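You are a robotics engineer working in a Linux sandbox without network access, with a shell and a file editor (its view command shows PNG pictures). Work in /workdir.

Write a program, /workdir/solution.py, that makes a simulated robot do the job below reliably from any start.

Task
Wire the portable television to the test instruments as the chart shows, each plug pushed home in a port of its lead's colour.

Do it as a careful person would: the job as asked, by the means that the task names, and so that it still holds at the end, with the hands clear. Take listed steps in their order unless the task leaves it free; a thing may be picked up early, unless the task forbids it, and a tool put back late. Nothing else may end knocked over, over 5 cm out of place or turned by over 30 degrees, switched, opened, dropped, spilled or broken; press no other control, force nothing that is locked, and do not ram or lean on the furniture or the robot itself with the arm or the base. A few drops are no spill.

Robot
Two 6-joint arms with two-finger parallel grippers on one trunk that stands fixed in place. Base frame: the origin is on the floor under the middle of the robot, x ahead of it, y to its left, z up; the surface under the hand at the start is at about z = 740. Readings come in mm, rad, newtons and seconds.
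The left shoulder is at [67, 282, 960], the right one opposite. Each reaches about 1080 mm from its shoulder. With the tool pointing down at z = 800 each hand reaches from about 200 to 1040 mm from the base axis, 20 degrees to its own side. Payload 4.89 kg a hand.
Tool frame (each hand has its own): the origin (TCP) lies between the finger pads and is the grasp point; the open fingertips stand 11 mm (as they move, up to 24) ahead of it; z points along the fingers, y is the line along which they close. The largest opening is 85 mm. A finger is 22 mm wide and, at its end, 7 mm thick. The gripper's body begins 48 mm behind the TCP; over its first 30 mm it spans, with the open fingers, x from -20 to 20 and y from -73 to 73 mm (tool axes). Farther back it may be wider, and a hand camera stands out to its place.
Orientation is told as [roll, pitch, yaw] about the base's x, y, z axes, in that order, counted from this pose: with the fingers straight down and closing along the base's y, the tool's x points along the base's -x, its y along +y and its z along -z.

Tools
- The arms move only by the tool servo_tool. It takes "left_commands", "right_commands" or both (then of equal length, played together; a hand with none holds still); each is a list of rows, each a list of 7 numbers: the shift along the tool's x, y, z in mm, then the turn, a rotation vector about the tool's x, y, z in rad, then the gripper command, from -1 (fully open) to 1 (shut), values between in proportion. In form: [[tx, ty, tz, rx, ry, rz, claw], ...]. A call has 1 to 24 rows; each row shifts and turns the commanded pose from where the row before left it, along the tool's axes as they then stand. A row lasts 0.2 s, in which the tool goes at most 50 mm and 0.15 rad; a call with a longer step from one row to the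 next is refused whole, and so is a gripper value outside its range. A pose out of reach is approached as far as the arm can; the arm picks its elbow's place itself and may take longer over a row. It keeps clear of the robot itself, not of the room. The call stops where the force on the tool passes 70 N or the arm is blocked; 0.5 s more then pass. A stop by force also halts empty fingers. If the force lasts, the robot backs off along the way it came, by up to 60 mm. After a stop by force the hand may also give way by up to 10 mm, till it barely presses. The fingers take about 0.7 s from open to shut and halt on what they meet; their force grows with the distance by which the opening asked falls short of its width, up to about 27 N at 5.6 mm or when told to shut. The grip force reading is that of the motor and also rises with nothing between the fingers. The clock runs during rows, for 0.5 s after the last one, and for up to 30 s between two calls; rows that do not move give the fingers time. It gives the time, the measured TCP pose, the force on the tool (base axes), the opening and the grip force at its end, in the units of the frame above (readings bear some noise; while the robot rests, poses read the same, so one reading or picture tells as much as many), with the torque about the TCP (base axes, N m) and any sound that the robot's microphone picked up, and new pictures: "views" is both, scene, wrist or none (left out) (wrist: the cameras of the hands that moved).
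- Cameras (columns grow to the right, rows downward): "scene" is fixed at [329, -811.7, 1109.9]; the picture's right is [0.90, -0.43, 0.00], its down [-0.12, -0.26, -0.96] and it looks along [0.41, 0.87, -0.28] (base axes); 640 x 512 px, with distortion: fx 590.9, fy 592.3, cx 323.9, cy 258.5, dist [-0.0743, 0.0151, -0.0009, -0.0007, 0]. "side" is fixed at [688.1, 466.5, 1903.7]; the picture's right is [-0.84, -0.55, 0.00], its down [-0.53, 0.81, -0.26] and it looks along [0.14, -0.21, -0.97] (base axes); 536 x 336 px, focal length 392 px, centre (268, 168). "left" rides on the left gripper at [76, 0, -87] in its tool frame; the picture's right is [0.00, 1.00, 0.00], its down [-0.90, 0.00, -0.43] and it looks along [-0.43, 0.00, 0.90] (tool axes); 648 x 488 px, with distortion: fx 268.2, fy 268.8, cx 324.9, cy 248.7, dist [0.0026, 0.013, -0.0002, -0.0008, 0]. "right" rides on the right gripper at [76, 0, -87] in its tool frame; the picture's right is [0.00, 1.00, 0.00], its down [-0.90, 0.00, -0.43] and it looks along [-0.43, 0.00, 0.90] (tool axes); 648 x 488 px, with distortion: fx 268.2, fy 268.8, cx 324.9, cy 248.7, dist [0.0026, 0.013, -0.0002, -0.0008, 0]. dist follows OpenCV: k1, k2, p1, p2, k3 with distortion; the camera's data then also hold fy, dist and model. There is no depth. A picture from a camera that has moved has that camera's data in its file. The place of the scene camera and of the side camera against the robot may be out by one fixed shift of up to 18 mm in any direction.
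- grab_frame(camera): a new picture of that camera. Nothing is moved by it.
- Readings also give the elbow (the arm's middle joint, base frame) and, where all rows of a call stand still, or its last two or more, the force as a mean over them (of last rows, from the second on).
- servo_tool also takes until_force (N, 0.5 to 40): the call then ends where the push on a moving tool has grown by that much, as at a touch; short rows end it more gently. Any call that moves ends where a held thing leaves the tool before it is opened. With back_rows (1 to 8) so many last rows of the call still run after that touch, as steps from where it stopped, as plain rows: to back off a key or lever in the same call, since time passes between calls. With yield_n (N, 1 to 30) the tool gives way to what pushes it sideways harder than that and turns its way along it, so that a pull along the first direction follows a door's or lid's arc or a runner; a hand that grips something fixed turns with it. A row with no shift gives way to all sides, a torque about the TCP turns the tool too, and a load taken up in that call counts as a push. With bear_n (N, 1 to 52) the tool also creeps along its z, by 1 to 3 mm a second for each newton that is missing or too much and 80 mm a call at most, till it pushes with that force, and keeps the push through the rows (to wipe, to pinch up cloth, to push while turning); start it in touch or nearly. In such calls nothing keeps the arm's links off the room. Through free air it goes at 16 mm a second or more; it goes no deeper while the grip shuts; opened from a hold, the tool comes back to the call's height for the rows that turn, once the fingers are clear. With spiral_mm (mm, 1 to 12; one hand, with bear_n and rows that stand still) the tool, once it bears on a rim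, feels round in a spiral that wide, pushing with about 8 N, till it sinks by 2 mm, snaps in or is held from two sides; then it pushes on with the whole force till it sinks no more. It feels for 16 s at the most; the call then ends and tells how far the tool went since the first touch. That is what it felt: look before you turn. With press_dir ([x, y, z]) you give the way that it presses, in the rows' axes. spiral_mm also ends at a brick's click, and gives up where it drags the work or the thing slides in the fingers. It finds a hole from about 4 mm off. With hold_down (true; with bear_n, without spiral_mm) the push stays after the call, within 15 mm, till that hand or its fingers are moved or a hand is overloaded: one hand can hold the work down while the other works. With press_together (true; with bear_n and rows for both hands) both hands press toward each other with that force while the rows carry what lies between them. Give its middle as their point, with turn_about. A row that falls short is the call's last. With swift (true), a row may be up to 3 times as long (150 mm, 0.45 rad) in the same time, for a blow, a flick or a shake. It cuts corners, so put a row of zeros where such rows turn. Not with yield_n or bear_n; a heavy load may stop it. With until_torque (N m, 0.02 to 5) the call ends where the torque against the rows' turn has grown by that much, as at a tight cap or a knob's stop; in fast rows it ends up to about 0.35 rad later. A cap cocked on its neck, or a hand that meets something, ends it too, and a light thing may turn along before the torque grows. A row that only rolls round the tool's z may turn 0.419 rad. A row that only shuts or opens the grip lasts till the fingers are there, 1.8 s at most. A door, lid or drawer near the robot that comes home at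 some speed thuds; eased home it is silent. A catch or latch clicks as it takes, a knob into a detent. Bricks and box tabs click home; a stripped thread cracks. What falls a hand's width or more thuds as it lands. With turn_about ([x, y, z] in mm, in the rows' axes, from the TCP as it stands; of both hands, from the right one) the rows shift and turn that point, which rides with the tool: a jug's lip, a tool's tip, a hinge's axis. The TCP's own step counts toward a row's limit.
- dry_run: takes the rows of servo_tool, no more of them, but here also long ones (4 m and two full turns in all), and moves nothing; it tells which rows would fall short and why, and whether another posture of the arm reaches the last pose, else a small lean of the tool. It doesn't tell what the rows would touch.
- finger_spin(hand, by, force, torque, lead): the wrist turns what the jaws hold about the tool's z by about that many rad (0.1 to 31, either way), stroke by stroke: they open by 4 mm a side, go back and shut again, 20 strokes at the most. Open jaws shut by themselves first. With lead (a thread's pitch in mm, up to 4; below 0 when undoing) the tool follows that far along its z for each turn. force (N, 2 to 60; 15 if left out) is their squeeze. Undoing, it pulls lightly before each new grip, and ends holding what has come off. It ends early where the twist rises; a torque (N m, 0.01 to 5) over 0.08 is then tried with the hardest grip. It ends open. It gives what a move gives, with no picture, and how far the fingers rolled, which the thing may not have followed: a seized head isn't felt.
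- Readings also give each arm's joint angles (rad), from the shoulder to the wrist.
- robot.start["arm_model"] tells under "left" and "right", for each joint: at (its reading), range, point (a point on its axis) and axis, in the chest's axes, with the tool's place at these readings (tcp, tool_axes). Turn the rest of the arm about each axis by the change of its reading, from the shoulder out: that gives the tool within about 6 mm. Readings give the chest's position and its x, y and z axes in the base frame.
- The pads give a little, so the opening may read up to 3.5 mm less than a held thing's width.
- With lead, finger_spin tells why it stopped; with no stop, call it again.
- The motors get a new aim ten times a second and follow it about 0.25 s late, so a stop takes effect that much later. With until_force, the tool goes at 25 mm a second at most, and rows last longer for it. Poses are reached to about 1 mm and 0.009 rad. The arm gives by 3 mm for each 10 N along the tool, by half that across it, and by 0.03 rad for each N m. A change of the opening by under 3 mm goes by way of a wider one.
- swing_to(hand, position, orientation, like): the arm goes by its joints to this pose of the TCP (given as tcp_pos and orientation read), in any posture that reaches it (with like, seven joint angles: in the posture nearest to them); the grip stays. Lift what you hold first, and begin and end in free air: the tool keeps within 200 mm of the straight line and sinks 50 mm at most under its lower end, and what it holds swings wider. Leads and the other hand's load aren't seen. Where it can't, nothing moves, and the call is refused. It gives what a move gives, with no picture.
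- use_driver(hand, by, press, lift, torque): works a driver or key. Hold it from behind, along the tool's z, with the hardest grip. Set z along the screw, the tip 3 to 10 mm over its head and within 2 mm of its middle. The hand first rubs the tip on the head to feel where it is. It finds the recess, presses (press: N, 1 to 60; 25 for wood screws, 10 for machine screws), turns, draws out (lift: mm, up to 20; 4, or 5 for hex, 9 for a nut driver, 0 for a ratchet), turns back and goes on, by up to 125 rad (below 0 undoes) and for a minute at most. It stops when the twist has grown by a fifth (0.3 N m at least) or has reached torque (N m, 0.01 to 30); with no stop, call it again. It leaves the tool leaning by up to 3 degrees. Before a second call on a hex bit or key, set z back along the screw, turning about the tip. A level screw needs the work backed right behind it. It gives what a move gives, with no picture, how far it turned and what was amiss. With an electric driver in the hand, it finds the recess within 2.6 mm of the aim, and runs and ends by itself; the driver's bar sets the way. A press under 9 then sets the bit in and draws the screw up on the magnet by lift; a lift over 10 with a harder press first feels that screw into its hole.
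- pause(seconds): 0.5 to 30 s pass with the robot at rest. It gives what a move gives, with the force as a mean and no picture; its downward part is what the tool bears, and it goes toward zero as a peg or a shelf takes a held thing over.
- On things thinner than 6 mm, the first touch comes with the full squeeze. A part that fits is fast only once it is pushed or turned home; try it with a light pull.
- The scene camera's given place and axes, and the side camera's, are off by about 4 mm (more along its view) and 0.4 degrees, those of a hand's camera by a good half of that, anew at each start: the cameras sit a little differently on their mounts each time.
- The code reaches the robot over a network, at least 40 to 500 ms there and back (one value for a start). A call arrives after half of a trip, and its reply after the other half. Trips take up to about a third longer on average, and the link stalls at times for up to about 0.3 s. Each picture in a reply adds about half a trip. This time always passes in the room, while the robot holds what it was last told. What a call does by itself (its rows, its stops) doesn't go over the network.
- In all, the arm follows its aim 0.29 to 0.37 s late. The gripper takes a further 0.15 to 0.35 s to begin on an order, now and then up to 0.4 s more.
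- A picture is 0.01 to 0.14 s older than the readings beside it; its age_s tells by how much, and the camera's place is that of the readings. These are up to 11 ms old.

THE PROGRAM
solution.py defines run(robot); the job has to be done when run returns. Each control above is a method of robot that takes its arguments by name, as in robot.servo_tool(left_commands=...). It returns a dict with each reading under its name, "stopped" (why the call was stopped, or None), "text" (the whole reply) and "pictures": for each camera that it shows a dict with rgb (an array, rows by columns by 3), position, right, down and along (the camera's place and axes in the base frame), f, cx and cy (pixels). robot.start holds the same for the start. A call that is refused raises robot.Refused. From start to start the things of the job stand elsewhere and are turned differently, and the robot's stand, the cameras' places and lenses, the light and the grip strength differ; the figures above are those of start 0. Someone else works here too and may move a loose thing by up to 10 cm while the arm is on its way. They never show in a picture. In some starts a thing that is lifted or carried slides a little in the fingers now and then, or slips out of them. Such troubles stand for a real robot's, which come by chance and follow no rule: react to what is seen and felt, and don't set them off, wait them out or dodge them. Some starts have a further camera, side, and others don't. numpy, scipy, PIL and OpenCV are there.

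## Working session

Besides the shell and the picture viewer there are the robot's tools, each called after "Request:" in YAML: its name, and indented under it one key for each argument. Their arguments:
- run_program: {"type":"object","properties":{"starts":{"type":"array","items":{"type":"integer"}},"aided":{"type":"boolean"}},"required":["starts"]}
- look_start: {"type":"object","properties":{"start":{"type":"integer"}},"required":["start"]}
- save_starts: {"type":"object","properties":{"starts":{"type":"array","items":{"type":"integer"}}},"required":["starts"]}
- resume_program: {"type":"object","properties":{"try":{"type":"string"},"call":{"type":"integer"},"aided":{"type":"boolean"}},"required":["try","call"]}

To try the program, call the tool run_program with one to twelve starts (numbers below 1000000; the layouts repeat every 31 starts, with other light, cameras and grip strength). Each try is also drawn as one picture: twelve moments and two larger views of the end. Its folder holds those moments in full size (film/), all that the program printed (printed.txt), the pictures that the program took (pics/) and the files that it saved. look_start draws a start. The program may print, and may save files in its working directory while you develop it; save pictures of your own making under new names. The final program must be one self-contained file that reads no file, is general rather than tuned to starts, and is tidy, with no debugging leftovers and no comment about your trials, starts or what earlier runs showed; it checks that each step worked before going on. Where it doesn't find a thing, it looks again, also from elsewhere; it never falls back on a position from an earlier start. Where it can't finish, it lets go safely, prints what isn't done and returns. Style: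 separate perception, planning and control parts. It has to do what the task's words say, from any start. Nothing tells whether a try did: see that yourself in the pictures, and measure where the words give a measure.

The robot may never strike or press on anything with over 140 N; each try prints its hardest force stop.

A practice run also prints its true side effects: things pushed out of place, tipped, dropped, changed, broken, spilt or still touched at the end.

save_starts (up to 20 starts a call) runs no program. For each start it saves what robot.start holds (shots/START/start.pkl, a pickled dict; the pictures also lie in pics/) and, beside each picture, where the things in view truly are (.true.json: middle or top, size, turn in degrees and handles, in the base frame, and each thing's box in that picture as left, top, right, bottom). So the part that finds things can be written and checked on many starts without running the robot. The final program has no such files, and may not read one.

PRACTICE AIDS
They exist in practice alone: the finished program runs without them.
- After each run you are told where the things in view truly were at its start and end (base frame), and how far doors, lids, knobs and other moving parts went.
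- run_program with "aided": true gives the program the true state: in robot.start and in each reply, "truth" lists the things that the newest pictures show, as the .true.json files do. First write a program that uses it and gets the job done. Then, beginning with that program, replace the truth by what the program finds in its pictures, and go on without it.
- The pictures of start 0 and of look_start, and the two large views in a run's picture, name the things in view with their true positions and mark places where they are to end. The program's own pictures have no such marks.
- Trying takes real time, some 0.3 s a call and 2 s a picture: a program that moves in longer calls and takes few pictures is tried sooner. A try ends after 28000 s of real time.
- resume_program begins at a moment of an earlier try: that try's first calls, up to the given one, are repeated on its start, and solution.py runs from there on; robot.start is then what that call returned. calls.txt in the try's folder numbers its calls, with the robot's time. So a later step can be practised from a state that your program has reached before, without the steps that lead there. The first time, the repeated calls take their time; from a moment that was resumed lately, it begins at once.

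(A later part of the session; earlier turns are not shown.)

```bash
cd /workdir && ls && wc -l src/*.py && cat src/a_head.py src/b_geom.py
```

```text
base.py
base2.py
build.py
d6.pkl
dev.py
geo.py
lib.py
montage.py
pics
pics.py
runs
shots
solution.py
src
start0
summ.py
t1.py
t2.py
t3.py
t4.py
t5.py
t6.py
t7.py
v
   39 src/a_head.py
  103 src/b_geom.py
  208 src/c_ports.py
  334 src/d_leads.py
  333 src/m_plan.py
  184 src/p_arm.py
  276 src/s_job.py
 1477 total
"""Wire the television to the test instruments: each lead joins the two ports of its colour.

Lengths are in mm and angles in rad, in the robot's base frame, unless a name says otherwise.
The parts: geometry, perception, planning, control, and the job that joins them.
"""
from collections import Counter
from dataclasses import dataclass
from itertools import permutations, product

import cv2
import numpy as np
from scipy import ndimage, optimize
from scipy.sparse.csgraph import dijkstra
from scipy.spatial import cKDTree
from scipy.spatial.transform import Rotation

# ----------------------------------------------------------------------------------------------
# What is known of the robot and of the things
# ----------------------------------------------------------------------------------------------
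BENCH_Z = 740.0
PORT_HEIGHT = 36.0
PORT_RADIUS = 11.3
COLOURS = ("black", "white", "yellow", "red", "green", "blue", "orange")
HANDS = ("left", "right")
UP = np.array([0.0, 0.0, 1.0])
TOOL_DOWN = np.diag([-1.0, 1.0, -1.0])
FINGER_REACH = 23.5
FINGER_WIDTH = 22.0
FINGER_THICKNESS = 7.0
CAMERA_PLACE = np.array([76.0, 0.0, -87.0])
CAMERA_SIGHT = np.array([-0.43, 0.0, 0.903])
HUES_DEG = {"red": 0.0, "orange": 24.0, "yellow": 49.0, "green": 130.0, "blue": 220.0}
EDGE_SATURATION = {"red": 0.45, "orange": 0.5, "yellow": 0.5, "green": 0.3, "blue": 0.38}
PIN_LENGTH = dict.fromkeys(COLOURS, 13.0) | {"black": 8.0, "white": 9.0}
PLUG_RADIUS = 6.5
PLUG_LENGTH = 42.0
CABLE_LENGTH = 335.0
# The plug's outline: distance behind the front of its body, and radius. The last bit is cable.
PLUG_OUTLINE = np.array([[0, 6.5], [26, 6.5], [30, 4.4], [30.01, 4.1], [42, 2.8], [42.01, 2], [47, 2]])


# ----------------------------------------------------------------------------------------------
# Geometry
# ----------------------------------------------------------------------------------------------
def heading(yaw):
    """The level unit vector that points this way."""
    return np.array([np.cos(yaw), np.sin(yaw), 0.0])


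def beside(yaw):
    """The level unit vector to the left of this heading."""
    return np.array([-np.sin(yaw), np.cos(yaw), 0.0])


def wrap(angle):
    return (angle + np.pi) % (2 * np.pi) - np.pi


def turn(vector):
    return Rotation.from_rotvec(vector).as_matrix()


def tool_axes(lean, yaw=0.0, roll=0.0):
    """The tool's axes with the fingers leaning forward from straight down, facing this way."""
    return turn(yaw * UP) @ turn([roll, 0, 0]) @ turn([0, -lean, 0]) @ TOOL_DOWN


@dataclass
class Pose:
    """A place and three axes, as columns."""
    place: np.ndarray
    axes: np.ndarray

    def shifted(self, shift):
        return Pose(self.place + shift, self.axes)

    def to_base(self, points):
        return self.place + np.asarray(points, float) @ self.axes.T

    def to_tool(self, points):
        return (np.asarray(points, float) - self.place) @ self.axes


class Camera:
    """One picture and the camera that took it. mount corrects how the camera sits on the hand."""

    def __init__(self, picture, hand=None, mount=None):
        self.rgb = picture["rgb"]
        self.hand = hand
        self.told_place = np.array(picture["position"], float)
        self.told_axes = np.array([picture["right"], picture["down"], picture["along"]], float)
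        self.focal = np.array([picture["f"], picture.get("fy", picture["f"])], float)
        self.centre = np.array([picture["cx"], picture["cy"]], float)
        self.dist = np.array(picture.get("dist", np.zeros(5)), float)
        self.clear_rows = int(self.centre[1] + 0.05 * self.focal[1])
        self.set_mount(np.zeros(6) if mount is None else mount)

    def set_mount(self, mount):
        self.place = self.told_place + mount[:3] @ self.told_axes
        self.axes = turn(mount[3:]) @ self.told_axes

    def project(self, points):
        """Pixels of these points; those behind the camera land far outside the picture."""
        q = (np.asarray(points, float) - self.place) @ self.axes.T
        depth = np.maximum(q[..., 2], 1e-3)
        x, y = np.clip(q[..., 0] / depth, -3, 3), np.clip(q[..., 1] / depth, -3, 3)
        k1, k2, p1, p2, k3 = self.dist
        r2 = x * x + y * y
        gain = 1 + r2 * (k1 + r2 * (k2 + r2 * k3))
        u = x * gain + 2 * p1 * x * y + p2 * (r2 + 2 * x * x)
        v = y * gain + 2 * p2 * x * y + p1 * (r2 + 2 * y * y)
        return np.stack([u, v], -1) * self.focal + self.centre

    def rays(self, pixels):
        """Unit directions through these pixels."""
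        pixels = np.asarray(pixels, float)
        matrix = np.array([[self.focal[0], 0, self.centre[0]],
                           [0, self.focal[1], self.centre[1]], [0, 0, 1]])
        flat = cv2.undistortPoints(pixels.reshape(-1, 1, 2), matrix, self.dist).reshape(-1, 2)
        rays = np.c_[flat, np.ones(len(flat))] @ self.axes
        rays /= np.linalg.norm(rays, axis=1, keepdims=True)
        return rays.reshape(pixels.shape[:-1] + (3,))

    def sample(self, points, image=None):
        """The picture's values at a grid of points (rows by columns by 3)."""
        pixels = self.project(points).astype(np.float32)
        image = self.rgb.astype(np.float32) if image is None else image
        return cv2.remap(image, pixels[..., 0], pixels[..., 1], cv2.INTER_LINEAR)

    def shows(self, points, margin=4):
        """Which points lie in the picture and clear of the gripper."""
        pixels = self.project(points)
        height, width = self.rgb.shape[:2]
        u, v = pixels[..., 0], pixels[..., 1]
        inside = (u > margin) & (u < width - margin) & (v > margin) & (v < height - margin)
        return inside & (v < self.clear_rows)


def grid(origin, across, down, columns, rows):
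    """Points of a plane: origin + column * across + row * down."""
    return (np.asarray(origin, float) + np.asarray(columns, float)[None, :, None] * across
            + np.asarray(rows, float)[:, None, None] * down)
```

```bash
cd /workdir && cat src/p_arm.py src/s_job.py
```

```text
# ----------------------------------------------------------------------------------------------
# Control
# ----------------------------------------------------------------------------------------------
SHUT_GAP = 1.0
RELEASE_GAP = 21.0


class Arm:
    """One arm: turns poses into rows, and keeps its newest readings."""

    def __init__(self, robot, hand):
        self.robot, self.hand = robot, hand
        self.claw = -1.0
        self.mount = np.zeros(6)
        self.heard = Counter()
        self._read(robot.start)

    def _read(self, reply):
        self.reply = reply
        orientation = Rotation.from_euler("xyz", reply[f"{self.hand}_orientation"])
        self.pose = Pose(np.array(reply[f"{self.hand}_tcp_pos"], float),
                         orientation.as_matrix() @ TOOL_DOWN)
        self.force = np.array(reply[f"{self.hand}_ft_force"], float)
        self.opening = reply[f"{self.hand}_opening"]
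        for line in reply.get("text", "").splitlines():
            if line.startswith("heard:"):
                self.heard.update(line[6:].replace(",", " ").split())

    def _rows(self, poses, step):
        rows, here = [], self.pose
        for goal in poses:
            shift = goal.place - here.place
            rotation = Rotation.from_matrix(here.axes.T @ goal.axes).as_rotvec()
            count = int(max(np.linalg.norm(shift) / step, np.linalg.norm(rotation) / 0.13)) + 1
            for k in range(count):
                axes = here.axes @ turn(rotation * k / count)
                rows.append([*(shift @ axes / count), *(rotation / count)])
            here = goal
        return rows

    def move(self, *poses, step=40.0, gap=None, rest=0, look=False, touch=None):
        """Goes through these poses, at most step a row, then rests for some rows.

        gap sets the fingers' opening. With touch, a push of that many newtons ends the move.
        Returns whether the move ran to its end.
        """
        if gap is not None:
            self.claw = 1 - 2 * gap / 85.0
        rows = self._rows(poses, step) + [[0.0] * 6] * max(rest, int(look))
        rows = [[float(value) for value in row] + [self.claw] for row in rows]
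        extra = {"until_force": touch} if touch else {}
        while rows:
            part, rows = rows[:24], rows[24:]
            views = "wrist" if look and not rows else "none"
            self._read(self.robot.servo_tool(**{f"{self.hand}_commands": part}, views=views, **extra))
            if self.reply["stopped"]:
                return False
        return True

    def settle(self, pose):
        """Makes up for what the last move missed this pose by."""
        self.move(rest=1)
        if np.linalg.norm(self.pose.place - pose.place) > 0.7:
            self.move(pose, rest=1)

    def grip(self, gap, look=False):
        self.move(gap=gap, rest=4, look=look)

    def camera(self):
        """The hand camera with its picture at the present pose."""
        if self.hand not in self.reply.get("pictures", {}):
            self.move(look=True)
        return Camera(self.reply["pictures"][self.hand], self.hand, self.mount)

    def look_from(self, pose):
        """Takes the empty hand there, over the cables, and gives its picture."""
        self.move(pose, gap=SHUT_GAP, look=True)
        return self.camera()

    def park(self):
        place = self.pose.place
        clear = Pose(np.array([min(place[0], 720), place[1], max(place[2], BENCH_Z + 170)]), self.pose.axes)
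        side = 1 if self.hand == "left" else -1
        self.move(clear, Pose(np.array([500.0, side * 400, BENCH_Z + 280]), TOOL_DOWN))


def let_go(arm):
    """Opens a little and draws the fingers up, clear of the cables."""
    TAG("let go")  # dev
    arm.grip(max(RELEASE_GAP, arm.opening))
    back = -arm.pose.axes[:, 2] * [1, 1, 0]
    clear = arm.pose.shifted(30 * back + max(BENCH_Z + 85 - arm.pose.place[2], 35) * UP)
    if not arm.move(clear, step=5, touch=5):
        arm.grip(RELEASE_GAP + 8)
        arm.move(clear, step=5, touch=12)
    arm.move(Pose(np.r_[arm.pose.place[:2] - [10, 0], BENCH_Z + 125], arm.pose.axes))


def holds_plug(arm):
    return 2 * PLUG_RADIUS - 2.5 < arm.opening < 2 * PLUG_RADIUS + 1.3


def take_plug(arm, plug, grasp):
    """Takes the plug and draws it out from under any cable. None if that failed; the hand is then clear."""
    hover = grasp.pose.shifted(HOVER * UP)
    TAG("above")  # dev
    arm.move(hover.shifted(grasp.entry + 75 * UP), hover.shifted(grasp.entry + 42 * UP), gap=SHUT_GAP, rest=1)
    TAG("enter")  # dev
    if arm.move(hover.shifted(grasp.entry), hover, step=5, touch=4):
        TAG("hover")  # dev
        arm.grip(grasp.gap, look=True)
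        if held_colour(arm.camera(), plug) == plug.colour:
            TAG("down")  # dev
            arm.move(grasp.pose, step=3, touch=5)
            if arm.pose.place[2] < grasp.pose.place[2] + 3.5:
                TAG("shut")  # dev
                arm.grip(0)
                if holds_plug(arm):
                    hold = Hold(plug.colour, arm.pose.to_tool(plug.front), grasp.lean - plug.pitch)
                    lifted = arm.pose.shifted(SLIDE_OUT * UP)
                    TAG("exit")  # dev
                    if arm.move(lifted, lifted.shifted(grasp.entry), step=4, touch=4) and holds_plug(arm):
                        return hold
    let_go(arm)
    return None


def lay_down(arm, hold, spot):
    """Lowers the plug on to the bench at this spot, and lets go."""
    TAG("lay")  # dev
    if holds_plug(arm):
        arm.move(hold.pose_for(spot.front + 0.5 * UP, spot.yaw), step=4, touch=4)
    let_go(arm)


POKES = ((0, 0), (0, 2.2), (0, -2.2), (2, 0), (-2, 0), (0, 4.4), (0, -4.4))


def push_home(arm, hold, port):
    """Pushes the plug into the port, feeling about for the hole if need be. Tells if it is fast."""
    pin, way = PIN_LENGTH[hold.colour], heading(port.yaw)

    def depth():
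        return (arm.pose.to_base(hold.front) - port.centre) @ way

    for aside, above in POKES:
        aim = hold.pose_for(port.centre - (pin + 6) * way + aside * beside(port.yaw) + above * UP, port.yaw)
        TAG(f"aim {aside} {above}")  # dev
        if not (arm.move(aim, step=4, touch=7) and holds_plug(arm)):
            return False
        arm.settle(aim)
        TAG("aimed"); arm.camera()  # dev
        snaps = arm.heard["snap"]
        TAG("push")  # dev
        arm.move(aim.shifted((pin + 16) * way), step=1.3, touch=13)
        if arm.heard["snap"] == snaps and 3.5 - pin < depth() < 4:
            arm.move(arm.pose.shifted((9 - depth()) * way), step=1.0, touch=22)
        reached = depth()
        trace("depth", hold.colour, round(reached, 1), "snap" * (arm.heard["snap"] > snaps))  # dev
        if arm.heard["snap"] > snaps or abs(reached) < 1.5:
            TAG("pull")  # dev
            if not arm.move(arm.pose.shifted(-2.5 * way), step=0.3, touch=3) and holds_plug(arm):
                return True
        TAG("back")  # dev
        pops = arm.heard["pop"]
        arm.move(arm.pose.shifted(-max(depth() + pin + 6, 3) * way), step=4)
        arm.heard["pop"] = pops
        if not -pin - 6 < reached < 2:
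            return False
    return False


def drag_cable(arm, grasp, way):
    """Pinches a cable and draws it along this way. Tells if it went all the way."""
    TAG("cable")  # dev
    arm.move(grasp.pose.shifted(90 * UP), grasp.pose.shifted(55 * UP), gap=grasp.gap, rest=2)
    arm.move(grasp.pose, step=4, touch=4)
    arm.grip(0)
    TAG("drag")  # dev
    dragged = 0.8 < arm.opening < 6.5 and arm.move(*way, step=5, touch=4, look=True)
    let_go(arm)
    return dragged


# ----------------------------------------------------------------------------------------------
# The job
# ----------------------------------------------------------------------------------------------
EASY_GRASP = 45.0


class Job:
    """Keeps what is known of the bench, and decides what to do next."""

    def __init__(self, robot):
        self.arms = {hand: Arm(robot, hand) for hand in HANDS}
        self.arm = None
        self.ports = []
        self.filled = set()
        self.lying = {colour: [] for colour in COLOURS}
        self.setbacks = Counter()
        self.bad_pinches = []

    # -- what is known -------------------------------------------------------------------------
    def ports_of(self, colour):
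        return [port for port in self.ports if port.colour == colour]

    def free_ports(self, colour):
        return [port for port in self.ports_of(colour) if port not in self.filled]

    def arcs(self):
        return {colour: wired_shape(*self.ports_of(colour))
                for colour in COLOURS if len(self.ports_of(colour)) == 2}

    def fixed(self):
        """Points along the plugs that sit in their ports."""
        return joined(seated(port).at(np.arange(0, PLUG_LENGTH, 4)) for port in self.filled)

    def wired(self):
        """Points along the plugs in their ports and the cables that hang from them."""
        arcs = self.arcs()
        return joined(arcs[port.colour] if not self.free_ports(port.colour)
                      else seated(port).at(np.arange(0, 80, 4)) for port in self.filled)

    # -- looking -------------------------------------------------------------------------------
    def use(self, hand):
        if self.arm is not self.arms[hand]:
            TAG("park")  # dev
            self.arms[HANDS[1 - HANDS.index(hand)]].park()
            self.arm = self.arms[hand]

    def survey(self):
        """Finds the ports and the loose plugs, and how the hand cameras sit."""
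        scans, slants, bench = [], [], []
        for hand, side in (("right", -1), ("left", 1)):
            self.use(hand)
            look, z = self.arm.look_from, BENCH_Z + PORT_HEIGHT
            TAG("scan")  # dev
            scans += [look(facing_pose([885, 30 + side * y, z], 270, 32)) for y in (350, 200, 50)]
            TAG("cal")  # dev
            slants += [look(facing_pose([885, 30 + side * y, z], 230, 30, side * yaw))
                       for y, yaw in ((50, -35), (300, -35), (360, 30), (120, 35))]
            TAG("bench")  # dev
            bench += [look(camera_pose([x, 30 + side * y, BENCH_Z + 250], lean))
                      for x, y, lean in ((700, 60, 3), (660, 170, 12), (700, 280, 3), (660, 390, 12))]
        mounts = {hand: arm.mount for hand, arm in self.arms.items()}
        self.ports = find_ports(scans, scans + slants, mounts)
        for hand, arm in self.arms.items():
            arm.mount = mounts[hand]
        trace("ports", [(p.colour[:3], *p.centre[:2].round(1).tolist(), round(np.degrees(p.yaw))) for p in self.ports])  # dev
        keep(ports=self.ports, mounts=mounts)  # dev
        for camera in bench:
            camera.set_mount(mounts[camera.hand])
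        plugs = spot_plugs([BenchView(camera, self.ports) for camera in bench])
        self.lying = {colour: [p for p in plugs if p.colour == colour][:2] for colour in COLOURS}
        trace("lying", self.lying)  # dev

    def check_port(self, port):
        """Looks whether the port is still where it was, and finds it anew if not."""
        TAG("port")  # dev
        poses = [facing_pose(port.centre, 220, 30, np.degrees(port.yaw) + yaw) for yaw in (0, -30, 30)]
        cameras = [self.arm.look_from(poses[0])]
        shift = port_shift(cameras[0], port)
        trace("shift", port.colour, shift)  # dev
        if shift is not None and abs(shift[0]) < 3 and abs(shift[1]) < 1.3:
            return
        cameras += [self.arm.look_from(pose) for pose in poses[1:]]
        for found in find_ports(cameras, cameras):
            for known in self.ports_of(found.colour):
                if np.linalg.norm(found.centre - known.centre) < 100:
                    trace("moved", known.colour, found.centre - known.centre, round(np.degrees(found.yaw)))  # dev
                    known.centre, known.yaw = found.centre, found.yaw
        keep(ports=self.ports)  # dev

    def observe(self, spot, earlier=()):
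        """Looks at the bench round this spot, and notes the loose plugs there."""
        poses = bench_poses(spot, self.ports)
        poses = poses[::-1] if self.arm.pose.place[1] > spot[1] else poses
        scene = Scene([*earlier, *map(self.arm.look_from, poses)], self.ports)
        for colour in COLOURS:
            seen = [p for p in scene.plugs if p.colour == colour and scene.shows(p)]
            kept = [p for p in self.lying[colour] if not scene.shows(p)
                    and all(np.linalg.norm(p.front - q.front) > 25 for q in seen)]
            plugs = sorted(seen + kept, key=lambda p: -p.score)
            self.lying[colour] = plugs[:len(self.free_ports(colour))]
        trace("seen", [p for p in scene.plugs if scene.shows(p)])  # dev
        return scene

    def search(self, colour):
        """Looks for the lead's loose plugs. Gives the best scene, and those that show in it."""
        wanted, ports = len(self.free_ports(colour)), self.ports_of(colour)
        middle = np.mean([port.centre for port in ports], axis=0) - [80, 0, 0]
        last = np.mean([p.at(20) for p in self.lying[colour]], axis=0) if self.lying[colour] else middle
        side = np.sign(middle[1] - last[1]) or 1
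        spots = [last] + [last + shift for shift in (
            [0, side * 150, 0], [-110, side * 150, 0], [-110, 0, 0], [-60, -side * 150, 0], [-60, side * 300, 0])]
        best = None
        for spot in spots:
            TAG("local " + colour)  # dev
            scene = self.observe(spot)
            if self.lying[colour] and abs(np.mean([p.front[1] for p in self.lying[colour]]) - spot[1]) > 60:
                scene = self.observe(np.mean([p.at(20) for p in self.lying[colour]], axis=0))
            plugs = [p for p in self.lying[colour] if p in scene.plugs]
            merit = (len(plugs), len(scene.lead(colour)))
            if best is None or merit > best[0]:
                best = merit, scene, plugs
            if len(plugs) == wanted:
                break
        _, scene, plugs = best
        return scene, [fit_plug(scene.views, plug) for plug in plugs]

    # -- doing ---------------------------------------------------------------------------------
    def carry(self, hold, goal, scene, force=5.0):
        """Takes the held plug to just above goal. Tells if it got there."""
        obstacles = joined([scene, self.wired()])
        way = plan_carry(hold, self.arm.pose, goal, obstacles, self.ports)
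        TAG("carry")  # dev
        return self.arm.move(*way, step=5, touch=force) and holds_plug(self.arm)

    def clear_way(self, order):
        """Moves loose plugs from where the first lead of the order will come to lie."""
        arcs, tries = self.arcs(), Counter()
        while True:
            buried = [p for colour in order[1:] for p in self.lying[colour] if tries[colour] < 3
                      and room_for(p.front, p.yaw, arcs[order[0]])[0] < ROOM_NEEDED]
            if not buried:
                return
            colour, place = buried[0].colour, buried[0].at(20)
            tries[colour] += 1
            TAG("local " + colour)  # dev
            scene = self.observe(place)
            seen = [p for p in self.lying[colour] if p in scene.plugs
                    and room_for(p.front, p.yaw, arcs[order[0]])[0] < ROOM_NEEDED]
            if not seen:
                continue
            known = min(seen, key=lambda p: np.linalg.norm(p.at(20) - place))
            plug = fit_plug(scene.views, known)
            points = scene.around(plug)
            coming = joined(arcs[c] for c in arcs if c not in order[order.index(colour):])
            trailing = (np.linalg.norm(points - plug.at(85), axis=1) < 45) & (points[:, 2] < BENCH_Z + 14)
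            spot, cost = free_spot(plug, joined([coming, thinned(points[~trailing], 5.0)]), self.ports)
            grasp = plan_grasp(plug, points, self.fixed(), self.ports, spot.front)
            trace("stage", plug, spot, round(cost), grasp and (grasp.gap, grasp.entry, round(grasp.cost)))  # dev
            if grasp is None or grasp.cost > EASY_GRASP or np.linalg.norm(spot.front - plug.front) < 8:
                tries[colour] += 1
                continue
            hold = take_plug(self.arm, plug, grasp)
            if hold:
                self.carry(hold, spot, points)
                spot.front[:2] = hold.plug_at(self.arm.pose).front[:2]
                lay_down(self.arm, hold, spot)
                known.front, known.yaw = spot.front, spot.yaw

    def free_plug(self, colour, scene, plug):
        """Draws a plug that can't be taken, or doesn't show, to a better place by its cable."""
        if plug is not None:
            end = plug.front
        else:
            own = scene.lead(colour)
            if len(own) < 50:
                return False
            anchors = [port.centre for port in self.ports_of(colour) if port in self.filled] or [own[0]]
            cells, run = along_cable(own, anchors[0])
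            end = cells[run.argmax()]
        TAG("local " + colour)  # dev
        behind = plug.at(110) if plug is not None else end - [100, 0, 0]
        scene = self.observe(behind, [view.camera for view in scene.views])
        plan = plan_drag(scene, colour, end, self.wired(), self.ports, self.bad_pinches)
        trace("drag", end, plan and (plan[0].pose.place, round(plan[0].cost), plan[1][1].place, plan[2]))  # dev
        if plan is None:
            return False
        grasp, way, expected = plan
        if drag_cable(self.arm, grasp, way):
            self.lying[colour] = [p for p in self.lying[colour] if np.linalg.norm(p.front - end) > 15] + [expected]
        else:
            self.bad_pinches.append(grasp.pose.to_base([0, 0, FINGER_REACH]))
        return True

    def plug_in(self, plug, port, grasp, points):
        """Takes the plug and pushes it home in the port; if that fails, lays it down again."""
        hold = take_plug(self.arm, plug, grasp)
        if hold is None:
            return False
        goal = Plug(plug.colour, port.centre - (PIN_LENGTH[plug.colour] + 12) * heading(port.yaw), port.yaw)
        force = min(5.0 + 1.5 * self.setbacks[plug.colour], 10.0)
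        if self.carry(hold, goal, points, force) and push_home(self.arm, hold, port):
            let_go(self.arm)
            return True
        origin = Plug(plug.colour, plug.front + grasp.entry, plug.yaw)
        spot, _ = free_spot(origin, joined([self.wired(), thinned(points, 5.0)]), self.ports)
        if holds_plug(self.arm):
            self.carry(hold, spot, points, force + 3)
        spot.front[:2] = hold.plug_at(self.arm.pose).front[:2]
        lay_down(self.arm, hold, spot)
        self.lying[plug.colour] = [p for p in self.lying[plug.colour]
                                   if np.linalg.norm(p.front - plug.front) > 15] + [spot]
        return False

    def wire(self, colour):
        """Plugs in what is still loose of this lead."""
        unchecked, drags = True, 0
        for _ in range(8):
            ports = self.free_ports(colour)
            if not ports:
                return
            if unchecked:
                for port in ports:
                    self.check_port(port)
            unchecked = False
            scene, plugs = self.search(colour)
            options = []
            for plug in plugs:
                points = scene.around(plug)
                costs = [pairing_cost(plug, port, plugs, ports) for port in ports]
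                port = ports[np.argmin(costs)]
                grasp = plan_grasp(plug, points, self.fixed(), self.ports, port.centre)
                trace("option", plug, port.centre, np.round(costs), grasp and (grasp.gap, grasp.entry, round(grasp.cost)))  # dev
                if grasp:
                    options.append((min(costs) + grasp.cost + 100 * (grasp.cost > EASY_GRASP), plug, port, grasp, points))
            best = min(options, key=lambda option: option[0])[1:] if options else None
            if best is None or best[2].cost > EASY_GRASP * (1 + drags):
                drags += 1
                if self.free_plug(colour, scene, best[0] if best else next(iter(plugs), None)) or best is None:
                    continue
            if self.plug_in(*best):
                self.filled.add(best[1])
                self.lying[colour] = [p for p in self.lying[colour] if np.linalg.norm(p.front - best[0].front) > 15]
            else:
                trace("FAILED", colour)  # dev
                self.setbacks[colour] += 1
                unchecked = True

    def wire_all(self):
        tried = set()
        while True:
            arcs = self.arcs()
            pending = [c for c in arcs if self.free_ports(c) and c not in tried]
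            if not pending:
                return
            order = plan_order(pending, [c for c in arcs if not self.free_ports(c)], self.lying, arcs, self.ports)
            trace("order", order)  # dev
            self.use("left" if arcs[order[0]][:, 1].mean() > 0 else "right")
            self.clear_way(order)
            self.wire(order[0])
            tried.add(order[0])


def run(robot):
    robot = Recorder(robot)  # dev
    job = Job(robot)
    job.survey()
    job.wire_all()
    TAG("final")  # dev
    for hand, ys in (("right", (-330, -80)), ("left", (80, 340))):
        job.use(hand)
        for y in ys:
            job.observe(np.array([850, y, 0]))
    job.arm.park()
    print(len(job.filled), "filled")
```

```bash
cd /workdir && cat src/m_plan.py
```

```text
# ----------------------------------------------------------------------------------------------
# Planning: where to look from
# ----------------------------------------------------------------------------------------------
def camera_pose(place, lean_deg, yaw_deg=0.0):
    """The tool's pose that puts its camera at this place."""
    axes = tool_axes(np.radians(lean_deg), np.radians(yaw_deg))
    return Pose(np.asarray(place, float) - axes @ CAMERA_PLACE, axes)


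def facing_pose(target, distance, lean_deg, yaw_deg=0.0):
    """The tool's pose from which its camera sees the target just clear of the fingers."""
    sight = tool_axes(np.radians(lean_deg), np.radians(yaw_deg)) @ turn([0, 0.07, 0]) @ CAMERA_SIGHT
    return camera_pose(np.asarray(target, float) - distance * sight, lean_deg, yaw_deg)


def nearest_panel(ports, y_from, y_to):
    return panel_line(ports, np.linspace(y_from, y_to, 30)).min()


def bench_poses(spot, ports):
    """Three poses from which the camera sees this spot of the bench."""
    x = min(spot[0] - 10, nearest_panel(ports, spot[1] - 120, spot[1] + 120) - 140)
    return [camera_pose([x, spot[1] - 70, BENCH_Z + 215], 3),
            camera_pose([x - 100, spot[1], BENCH_Z + 195], 22),
            camera_pose([x, spot[1] + 70, BENCH_Z + 215], 3)]


# ----------------------------------------------------------------------------------------------
# Planning: where the cables will lie, and where a plug is out of their way
# ----------------------------------------------------------------------------------------------
PUSHABLE = 21.0  # a cable this high over the bench can be pushed aside by the fingers
ROOM_NEEDED = 24.0
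ROOM_WANTED = 38.0


def seated(port):
    return Plug(port.colour, port.centre.copy(), port.yaw)


def sag(points):
    """Gives a cable that starts in a port its height along the way."""
    run = np.r_[0, np.cumsum(np.linalg.norm(np.diff(points[:, :2], axis=0), axis=1))]
    points[:, 2] = BENCH_Z + 2 + (PORT_HEIGHT - 2) * np.cos(np.pi / 2 * np.minimum(run / 135, 1)) ** 2
    return points


def wired_shape(first, second):
    """Points along a lead that joins these two ports."""
    ends = [seated(port).at(PLUG_LENGTH) for port in (first, second)]
    back = -heading((first.yaw + second.yaw) / 2)
    t = np.linspace(0, 1, 60)
    chord = ends[0] + np.outer(t - np.sin(2 * np.pi * t) / (4 * np.pi), ends[1] - ends[0])
    arcs = [chord + np.outer(depth * np.sin(np.pi * t), back) for depth in range(10, 170, 4)]
    arc = min(arcs, key=lambda a: abs(np.linalg.norm(np.diff(a, axis=0), axis=1).sum() - CABLE_LENGTH))
    plugs = [seated(port).at(np.arange(0, PLUG_LENGTH, 6)) for port in (first, second)]
    return np.concatenate([sag(arc[:30]), sag(arc[:29:-1])] + plugs)


def trailing_shape(plug, port):
    """Points along the first part of the plug's cable, once the plug has been taken to the port."""
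    start, t = seated(port).at(PLUG_LENGTH), np.linspace(0, 1, 25)[:, None]
    cable = (1 - t) ** 2 * start + 2 * t * (1 - t) * seated(port).at(80) + t ** 2 * plug.at(160)
    return np.concatenate([sag(cable), seated(port).at(np.arange(0, PLUG_LENGTH, 6))])


def thinned(points, cell):
    """The mean of the points in each cell of a grid."""
    _, index = np.unique(np.floor(points / cell), axis=0, return_inverse=True)
    index = index.ravel()
    return np.stack([np.bincount(index, points[:, k]) for k in range(3)], 1) / np.bincount(index)[:, None]


def room_for(fronts, yaws, obstacles):
    """For plugs that lie so, how far the nearest obstacle is. High ones count as farther."""
    fronts, yaws = np.atleast_2d(fronts), np.atleast_1d(yaws)
    ways = np.stack([np.cos(yaws), np.sin(yaws)], -1)
    behind, spare = np.array([[-10, 12], [4, 0], [15, 0], [26, 0], [42, 8]]).T
    spots = fronts[:, None, :2] - behind[:, None] * ways[:, None]
    room = np.full(len(fronts), 100.0)
    high = obstacles[:, 2] > BENCH_Z + PUSHABLE
    for part, bonus in ((obstacles[high], 10), (obstacles[~high], 0)):
        if len(part):
            room = np.minimum(room, (cKDTree(part[:, :2]).query(spots)[0] + spare).min(1) + bonus)
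    return room


def spot_cost(fronts, yaws, obstacles, ports):
    """How badly plugs that lie so could be picked up."""
    to_panel = panel_line(ports, fronts[:, 1]) - fronts[:, 0]
    return (3 * np.maximum(ROOM_WANTED - room_for(fronts, yaws, obstacles), 0)
            + 10 * np.maximum(45 - to_panel, 0) + 3 * np.maximum(to_panel - 210, 0)
            + 60 * np.maximum(np.abs(yaws) - 0.8, 0))


def free_spot(plug, obstacles, ports):
    """Where near its place the plug is best laid down, and the cost of that."""
    shifts = np.array([(x, y, 0.0) for x in range(-48, 121, 6) for y in range(-90, 91, 6)])
    fronts = plug.front + shifts
    fronts[:, 2] = BENCH_Z + PLUG_RADIUS
    away = fronts - plug.at(190)
    yaws = np.clip(np.arctan2(away[:, 1], away[:, 0]), -0.45, 0.45)
    costs = (spot_cost(fronts, yaws, obstacles, ports) + 0.25 * np.linalg.norm(shifts, axis=1)
             + 0.5 * np.maximum(-shifts @ heading(plug.yaw), 0))
    best = costs.argmin()
    return Plug(plug.colour, fronts[best], yaws[best]), costs[best]


def joined(parts):
    return np.concatenate([np.zeros((0, 3))] + list(parts))


def plan_order(pending, done, lying, arcs, ports):
    """The order of the pending leads that buries the fewest loose plugs under wired cables."""
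    known = {}

    def trouble(colour, before):
        near = frozenset(c for c in before if (colour, c) in touching)
        if (colour, near) not in known:
            cables = joined(arcs[c] for c in near)
            known[colour, near] = sum(
                30 + free_spot(plug, cables, ports)[1] for plug in lying[colour]
                if room_for(plug.front, plug.yaw, cables)[0] < ROOM_NEEDED)
        return known[colour, near]

    touching = {(colour, other) for colour in pending for other in arcs for plug in lying[colour]
                if other != colour and room_for(plug.front, plug.yaw, arcs[other])[0] < 95}
    sides = {colour: np.sign(arcs[colour][:, 1].mean()) for colour in pending}
    return list(min(permutations(pending), key=lambda order: (
        sum(trouble(colour, (*done, *order[:k])) for k, colour in enumerate(order))
        + 5 * sum(sides[a] != sides[b] for a, b in zip(order, order[1:])))))


def pairing_cost(plug, port, plugs, ports):
    """The cost of taking this loose plug to this free port now; the lead should stay untwisted."""
    cost = 0.15 * np.linalg.norm(plug.front - port.centre)
    if len(plugs) == 2 and len(ports) == 2:
        other, other_port = plugs[plugs[0] is plug], ports[ports[0] is port]
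        left = beside(np.arctan2(*(plug.axis + other.axis)[1::-1]))
        if ((plug.at(30) - other.at(30)) @ left > 0) != (port.centre[1] > other_port.centre[1]):
            cost += 120
        cost += 3 * max(ROOM_WANTED - room_for(other.front, other.yaw, trailing_shape(plug, port))[0], 0)
    return cost


# ----------------------------------------------------------------------------------------------
# Planning: grasps and ways
# ----------------------------------------------------------------------------------------------
GRASP_LEAN = np.radians(20)
HOVER = 15.0  # so far over their grasp the shut fingers clear the plug
SLIDE_OUT = 10.0  # so far a plug is lifted before it is drawn out from under a cable
CABLE_GAP = 15.0
# Corners of the fingers, the gripper's body, the camera and the wrist, in the tool frame.
GRIPPER_CORNERS = np.array([(x, side * y, z) for side in (-1, 1) for x, y, z in (
    (-11, 21, 23), (11, 21, 23), (-14, 45, -30), (14, 45, -30), (-20, 62, -60), (20, 62, -60),
    (-40, 25, -90), (0, 48, -90), (-50, 30, -170), (0, 58, -170), (100, 25, -85), (110, 25, -130))])


@dataclass
class Grasp:
    """The shut fingers come down at pose + entry, slide over to pose, open by gap and take hold."""
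    pose: Pose
    lean: float
    gap: float
    entry: np.ndarray
    cost: float


@dataclass
class Hold:
    """How a plug sits in the fingers: its front in the tool frame, and the lean that levels it."""
    colour: str
    front: np.ndarray
    lean: float

    def pose_for(self, front, yaw):
        axes = tool_axes(self.lean, yaw)
        return Pose(front - axes @ self.front, axes)

    def plug_at(self, pose):
        return Plug(self.colour, pose.to_base(self.front), np.arctan2(-pose.axes[0, 1], pose.axes[1, 1]))


def clears_panels(pose, ports):
    corners = pose.to_base(GRIPPER_CORNERS)
    margin = np.where(corners[:, 2] > BENCH_Z + 60, 14, 6)
    return np.all(corners[:, 0] < panel_line(ports, corners[:, 1]) - margin)


def within(outside):
    """How many points lie in a region, by their distances outside it; those at its rim count less."""
    return ramp(-outside, -1.0, 2.0).sum(-1)


def outside_fingers(pose, points, half_span, rises):
    """How far the points stay outside the space that the fingers span at these heights over pose."""
    local = pose.to_tool(points[..., None, :] - np.outer(rises, UP))
    return np.maximum(np.maximum(np.abs(local[..., 0]) - FINGER_WIDTH / 2, local[..., 2] - FINGER_REACH),
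                      np.abs(local[..., 1]) - half_span).min(-1)


def outside_plug(plug, points):
    """How far the points stay outside the plug, seen from above."""
    behind, aside = (plug.front - points) @ heading(plug.yaw), (points - plug.front) @ beside(plug.yaw)
    radius = np.where(behind < 0, 3.0, np.interp(behind, *PLUG_OUTLINE.T))
    return np.maximum(np.abs(aside) - radius,
                      np.maximum(-behind - PIN_LENGTH[plug.colour], behind - PLUG_LENGTH - 6))


def plan_grasp(plug, points, fixed, ports, toward):
    """The grasp on the plug that least touches other things; its cost tells by how much it does.

    points are cables and loose plugs, fixed lie along the axes of plugs in their ports.
    """
    points = points[np.linalg.norm((points - plug.at(15))[:, :2], axis=1) < 85]
    height = points[:, 2] - plug.at(15)[2] + PLUG_RADIUS
    low, raised = points[height < PUSHABLE], points[(height > 10) & (height < PUSHABLE)]
    lean = np.clip(GRASP_LEAN + plug.pitch, 0.1, 0.65)
    axes = tool_axes(lean, plug.yaw)
    grasps = []
    for (behind, offset_cost), (gap, gap_cost) in product(((15, 0), (11, 8), (20, 8)), ((26, 0), (20, 4))):
        tips = plug.at(behind) - 2 * UP
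        tips[2] = max(tips[2], BENCH_Z + 1 + FINGER_WIDTH / 2 * np.sin(lean))
        pose, span = Pose(tips - FINGER_REACH * axes[:, 2], axes), gap / 2 + FINGER_THICKNESS
        if clears_panels(pose, ports):
            cost = (offset_cost + gap_cost + within(outside_fingers(pose, low, span + 1, [0, 8]) - 0.5)
                    + 30 * within(outside_fingers(pose, fixed, span, [0, HOVER]) - 5))
            grasps.append(Grasp(pose, lean, gap, np.zeros(3), cost))
    if not grasps:
        return None
    grasp = min(grasps, key=lambda g: g.cost)

    pose, rises = grasp.pose, np.arange(HOVER, 80, 12)
    lifts = np.where(height > 8, 1.0, 0.15)
    lifts *= np.where(height < PUSHABLE, 1.0, 2.0)

    def entry_cost(entry):
        if not clears_panels(pose.shifted(entry), ports):
            return np.inf
        sweep = np.linspace(0, 1, 4)[:, None, None] * entry
        return (0.4 * np.linalg.norm(entry) - 0.1 * entry[1] * np.sign(toward[1] - plug.front[1])
                + 2 * within(outside_fingers(pose, points - entry, FINGER_THICKNESS, rises) - 4)
                + ramp(3 - outside_plug(plug, points - entry), 0, 3) @ lifts
                + within(outside_fingers(pose, raised - sweep, 13.5, [SLIDE_OUT]).min(0))
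                + 30 * within(outside_fingers(pose, fixed - entry, FINGER_THICKNESS, rises) - 8)
                + 30 * within(outside_plug(plug, fixed - entry) - 8))

    entries = [forward * heading(plug.yaw) + aside * beside(plug.yaw)
               for forward in range(-30, 31, 6) for aside in range(-30, 31, 6)]
    costs = [entry_cost(entry) for entry in entries]
    grasp.entry, grasp.cost = entries[np.argmin(costs)], grasp.cost + min(costs)
    return grasp


def height_to_pass(start, end, obstacles, reach=28.0):
    """The top of the obstacles that lie along the way from start to end."""
    if len(obstacles) == 0:
        return BENCH_Z
    near = cKDTree(np.linspace(start[:2], end[:2], 40)).query(obstacles[:, :2])[0] < reach
    return np.sort(np.r_[[BENCH_Z] * 3, obstacles[near, 2]])[-3]


def plan_carry(hold, pose, goal, obstacles, ports, extra=0.0):
    """Poses that take the held plug over the obstacles to just above where the plug goal is."""
    here = hold.plug_at(pose)
    limit = nearest_panel(ports, here.front[1], goal.front[1]) - 42
    start, end = here.front.copy(), goal.front.copy()
    start[0], end[0] = min(start[0], limit), min(end[0], limit)
    top = height_to_pass(start - 15 * heading(here.yaw), end - 15 * heading(goal.yaw), obstacles)
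    start[2] = end[2] = min(max(top + 17, goal.front[2], BENCH_Z + 24) + extra, BENCH_Z + 95)
    above = np.r_[goal.front[:2], end[2]]
    return [hold.pose_for(start, here.yaw), hold.pose_for(end, goal.yaw), hold.pose_for(above, goal.yaw)]


def along_cable(points, start):
    """The lead's points, thinned, and how far along the lead each lies from start."""
    cells = thinned(points, np.array([4, 4, 14]))
    tree = cKDTree(cells * [1, 1, 0.5])
    first = tree.query(start * [1, 1, 0.5])[1]
    run = dijkstra(tree.sparse_distance_matrix(tree, 20.0).tocsr(), directed=False, indices=first)
    return cells[np.isfinite(run)], run[np.isfinite(run)]


def plan_drag(scene, colour, end, obstacles, ports, avoid):
    """A grasp on the cable, and poses that draw the plug at this end of it to a better place.

    obstacles are what the plug should end up clear of; avoid holds places of grasps that failed.
    """
    own, others = scene.lead(colour), scene.points[scene.kinds != COLOURS.index(colour)]
    if len(own) < 50:
        return None
    cells, run = along_cable(own, end)
    shifts = np.array([length * heading(yaw) for length in range(40, 161, 20)
                       for yaw in np.radians(np.arange(0, 360, 15))])
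    obstacles = thinned(joined([obstacles, others]), 5.0)
    best = None
    for cell, length in zip(cells, run):
        near = np.linalg.norm(cells - cell, axis=1) < 14
        if not 55 < length < 230 or near.sum() < 5 or any(np.linalg.norm(cell - a) < 20 for a in avoid):
            continue
        way = -(run[near] - run[near].mean()) @ (cells[near] - cells[near].mean(0))
        way = np.arctan2(way[1], way[0])
        yaw = wrap(2 * way) / 2
        tips = np.r_[cells[near].mean(0)[:2], max(BENCH_Z + 1, cell[2] - 12)]
        pose = Pose(tips + FINGER_REACH * UP, tool_axes(0, yaw))
        if not clears_panels(pose, ports):
            continue
        strays = joined([others, own[np.abs((own - tips) @ beside(yaw)) > 6]])
        strays = strays[np.linalg.norm((strays - tips)[:, :2], axis=1) < 30]
        cost = 0.2 * length + 2 * within(outside_fingers(pose, strays, CABLE_GAP / 2 + FINGER_THICKNESS, [0]) - 3)
        if best is not None and cost > best[0].cost:
            continue
        hands = tips + shifts
        reach, lines = np.linalg.norm((end - tips)[:2]), (end - hands) * [1, 1, 0]
        stretch = np.linalg.norm(lines, axis=1)
        yaws = np.arctan2(lines[:, 1], lines[:, 0])
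        fronts = hands + lines * (reach / stretch)[:, None]
        to_panel = panel_line(ports, hands[:, 1]) - hands[:, 0]
        costs = (cost + spot_cost(fronts, yaws, obstacles, ports) + 0.2 * np.linalg.norm(shifts, axis=1)
                 + 1e3 * ((stretch < reach + 25) | (to_panel > 290) | (to_panel < 90)))
        for k in np.argsort(costs)[:4]:
            top = height_to_pass(tips, hands[k], others, reach=18.0)
            rise = max(top + 5 - tips[2], 8.0)
            total = costs[k] + 2 * (rise - 8)
            if best is None or total < best[0].cost:
                axes = tool_axes(0, np.clip(yaw + wrap(yaws[k] - way), -2.4, 2.4))
                there = Pose(pose.place + shifts[k], axes)
                down = there.shifted((BENCH_Z + 2 - tips[2]) * UP)
                best = (Grasp(pose, 0.0, CABLE_GAP, np.zeros(3), total),
                        [pose.shifted(rise * UP), there.shifted(rise * UP), down],
                        Plug(colour, np.r_[fronts[k, :2], BENCH_Z + PLUG_RADIUS], yaws[k]))
    return best
```

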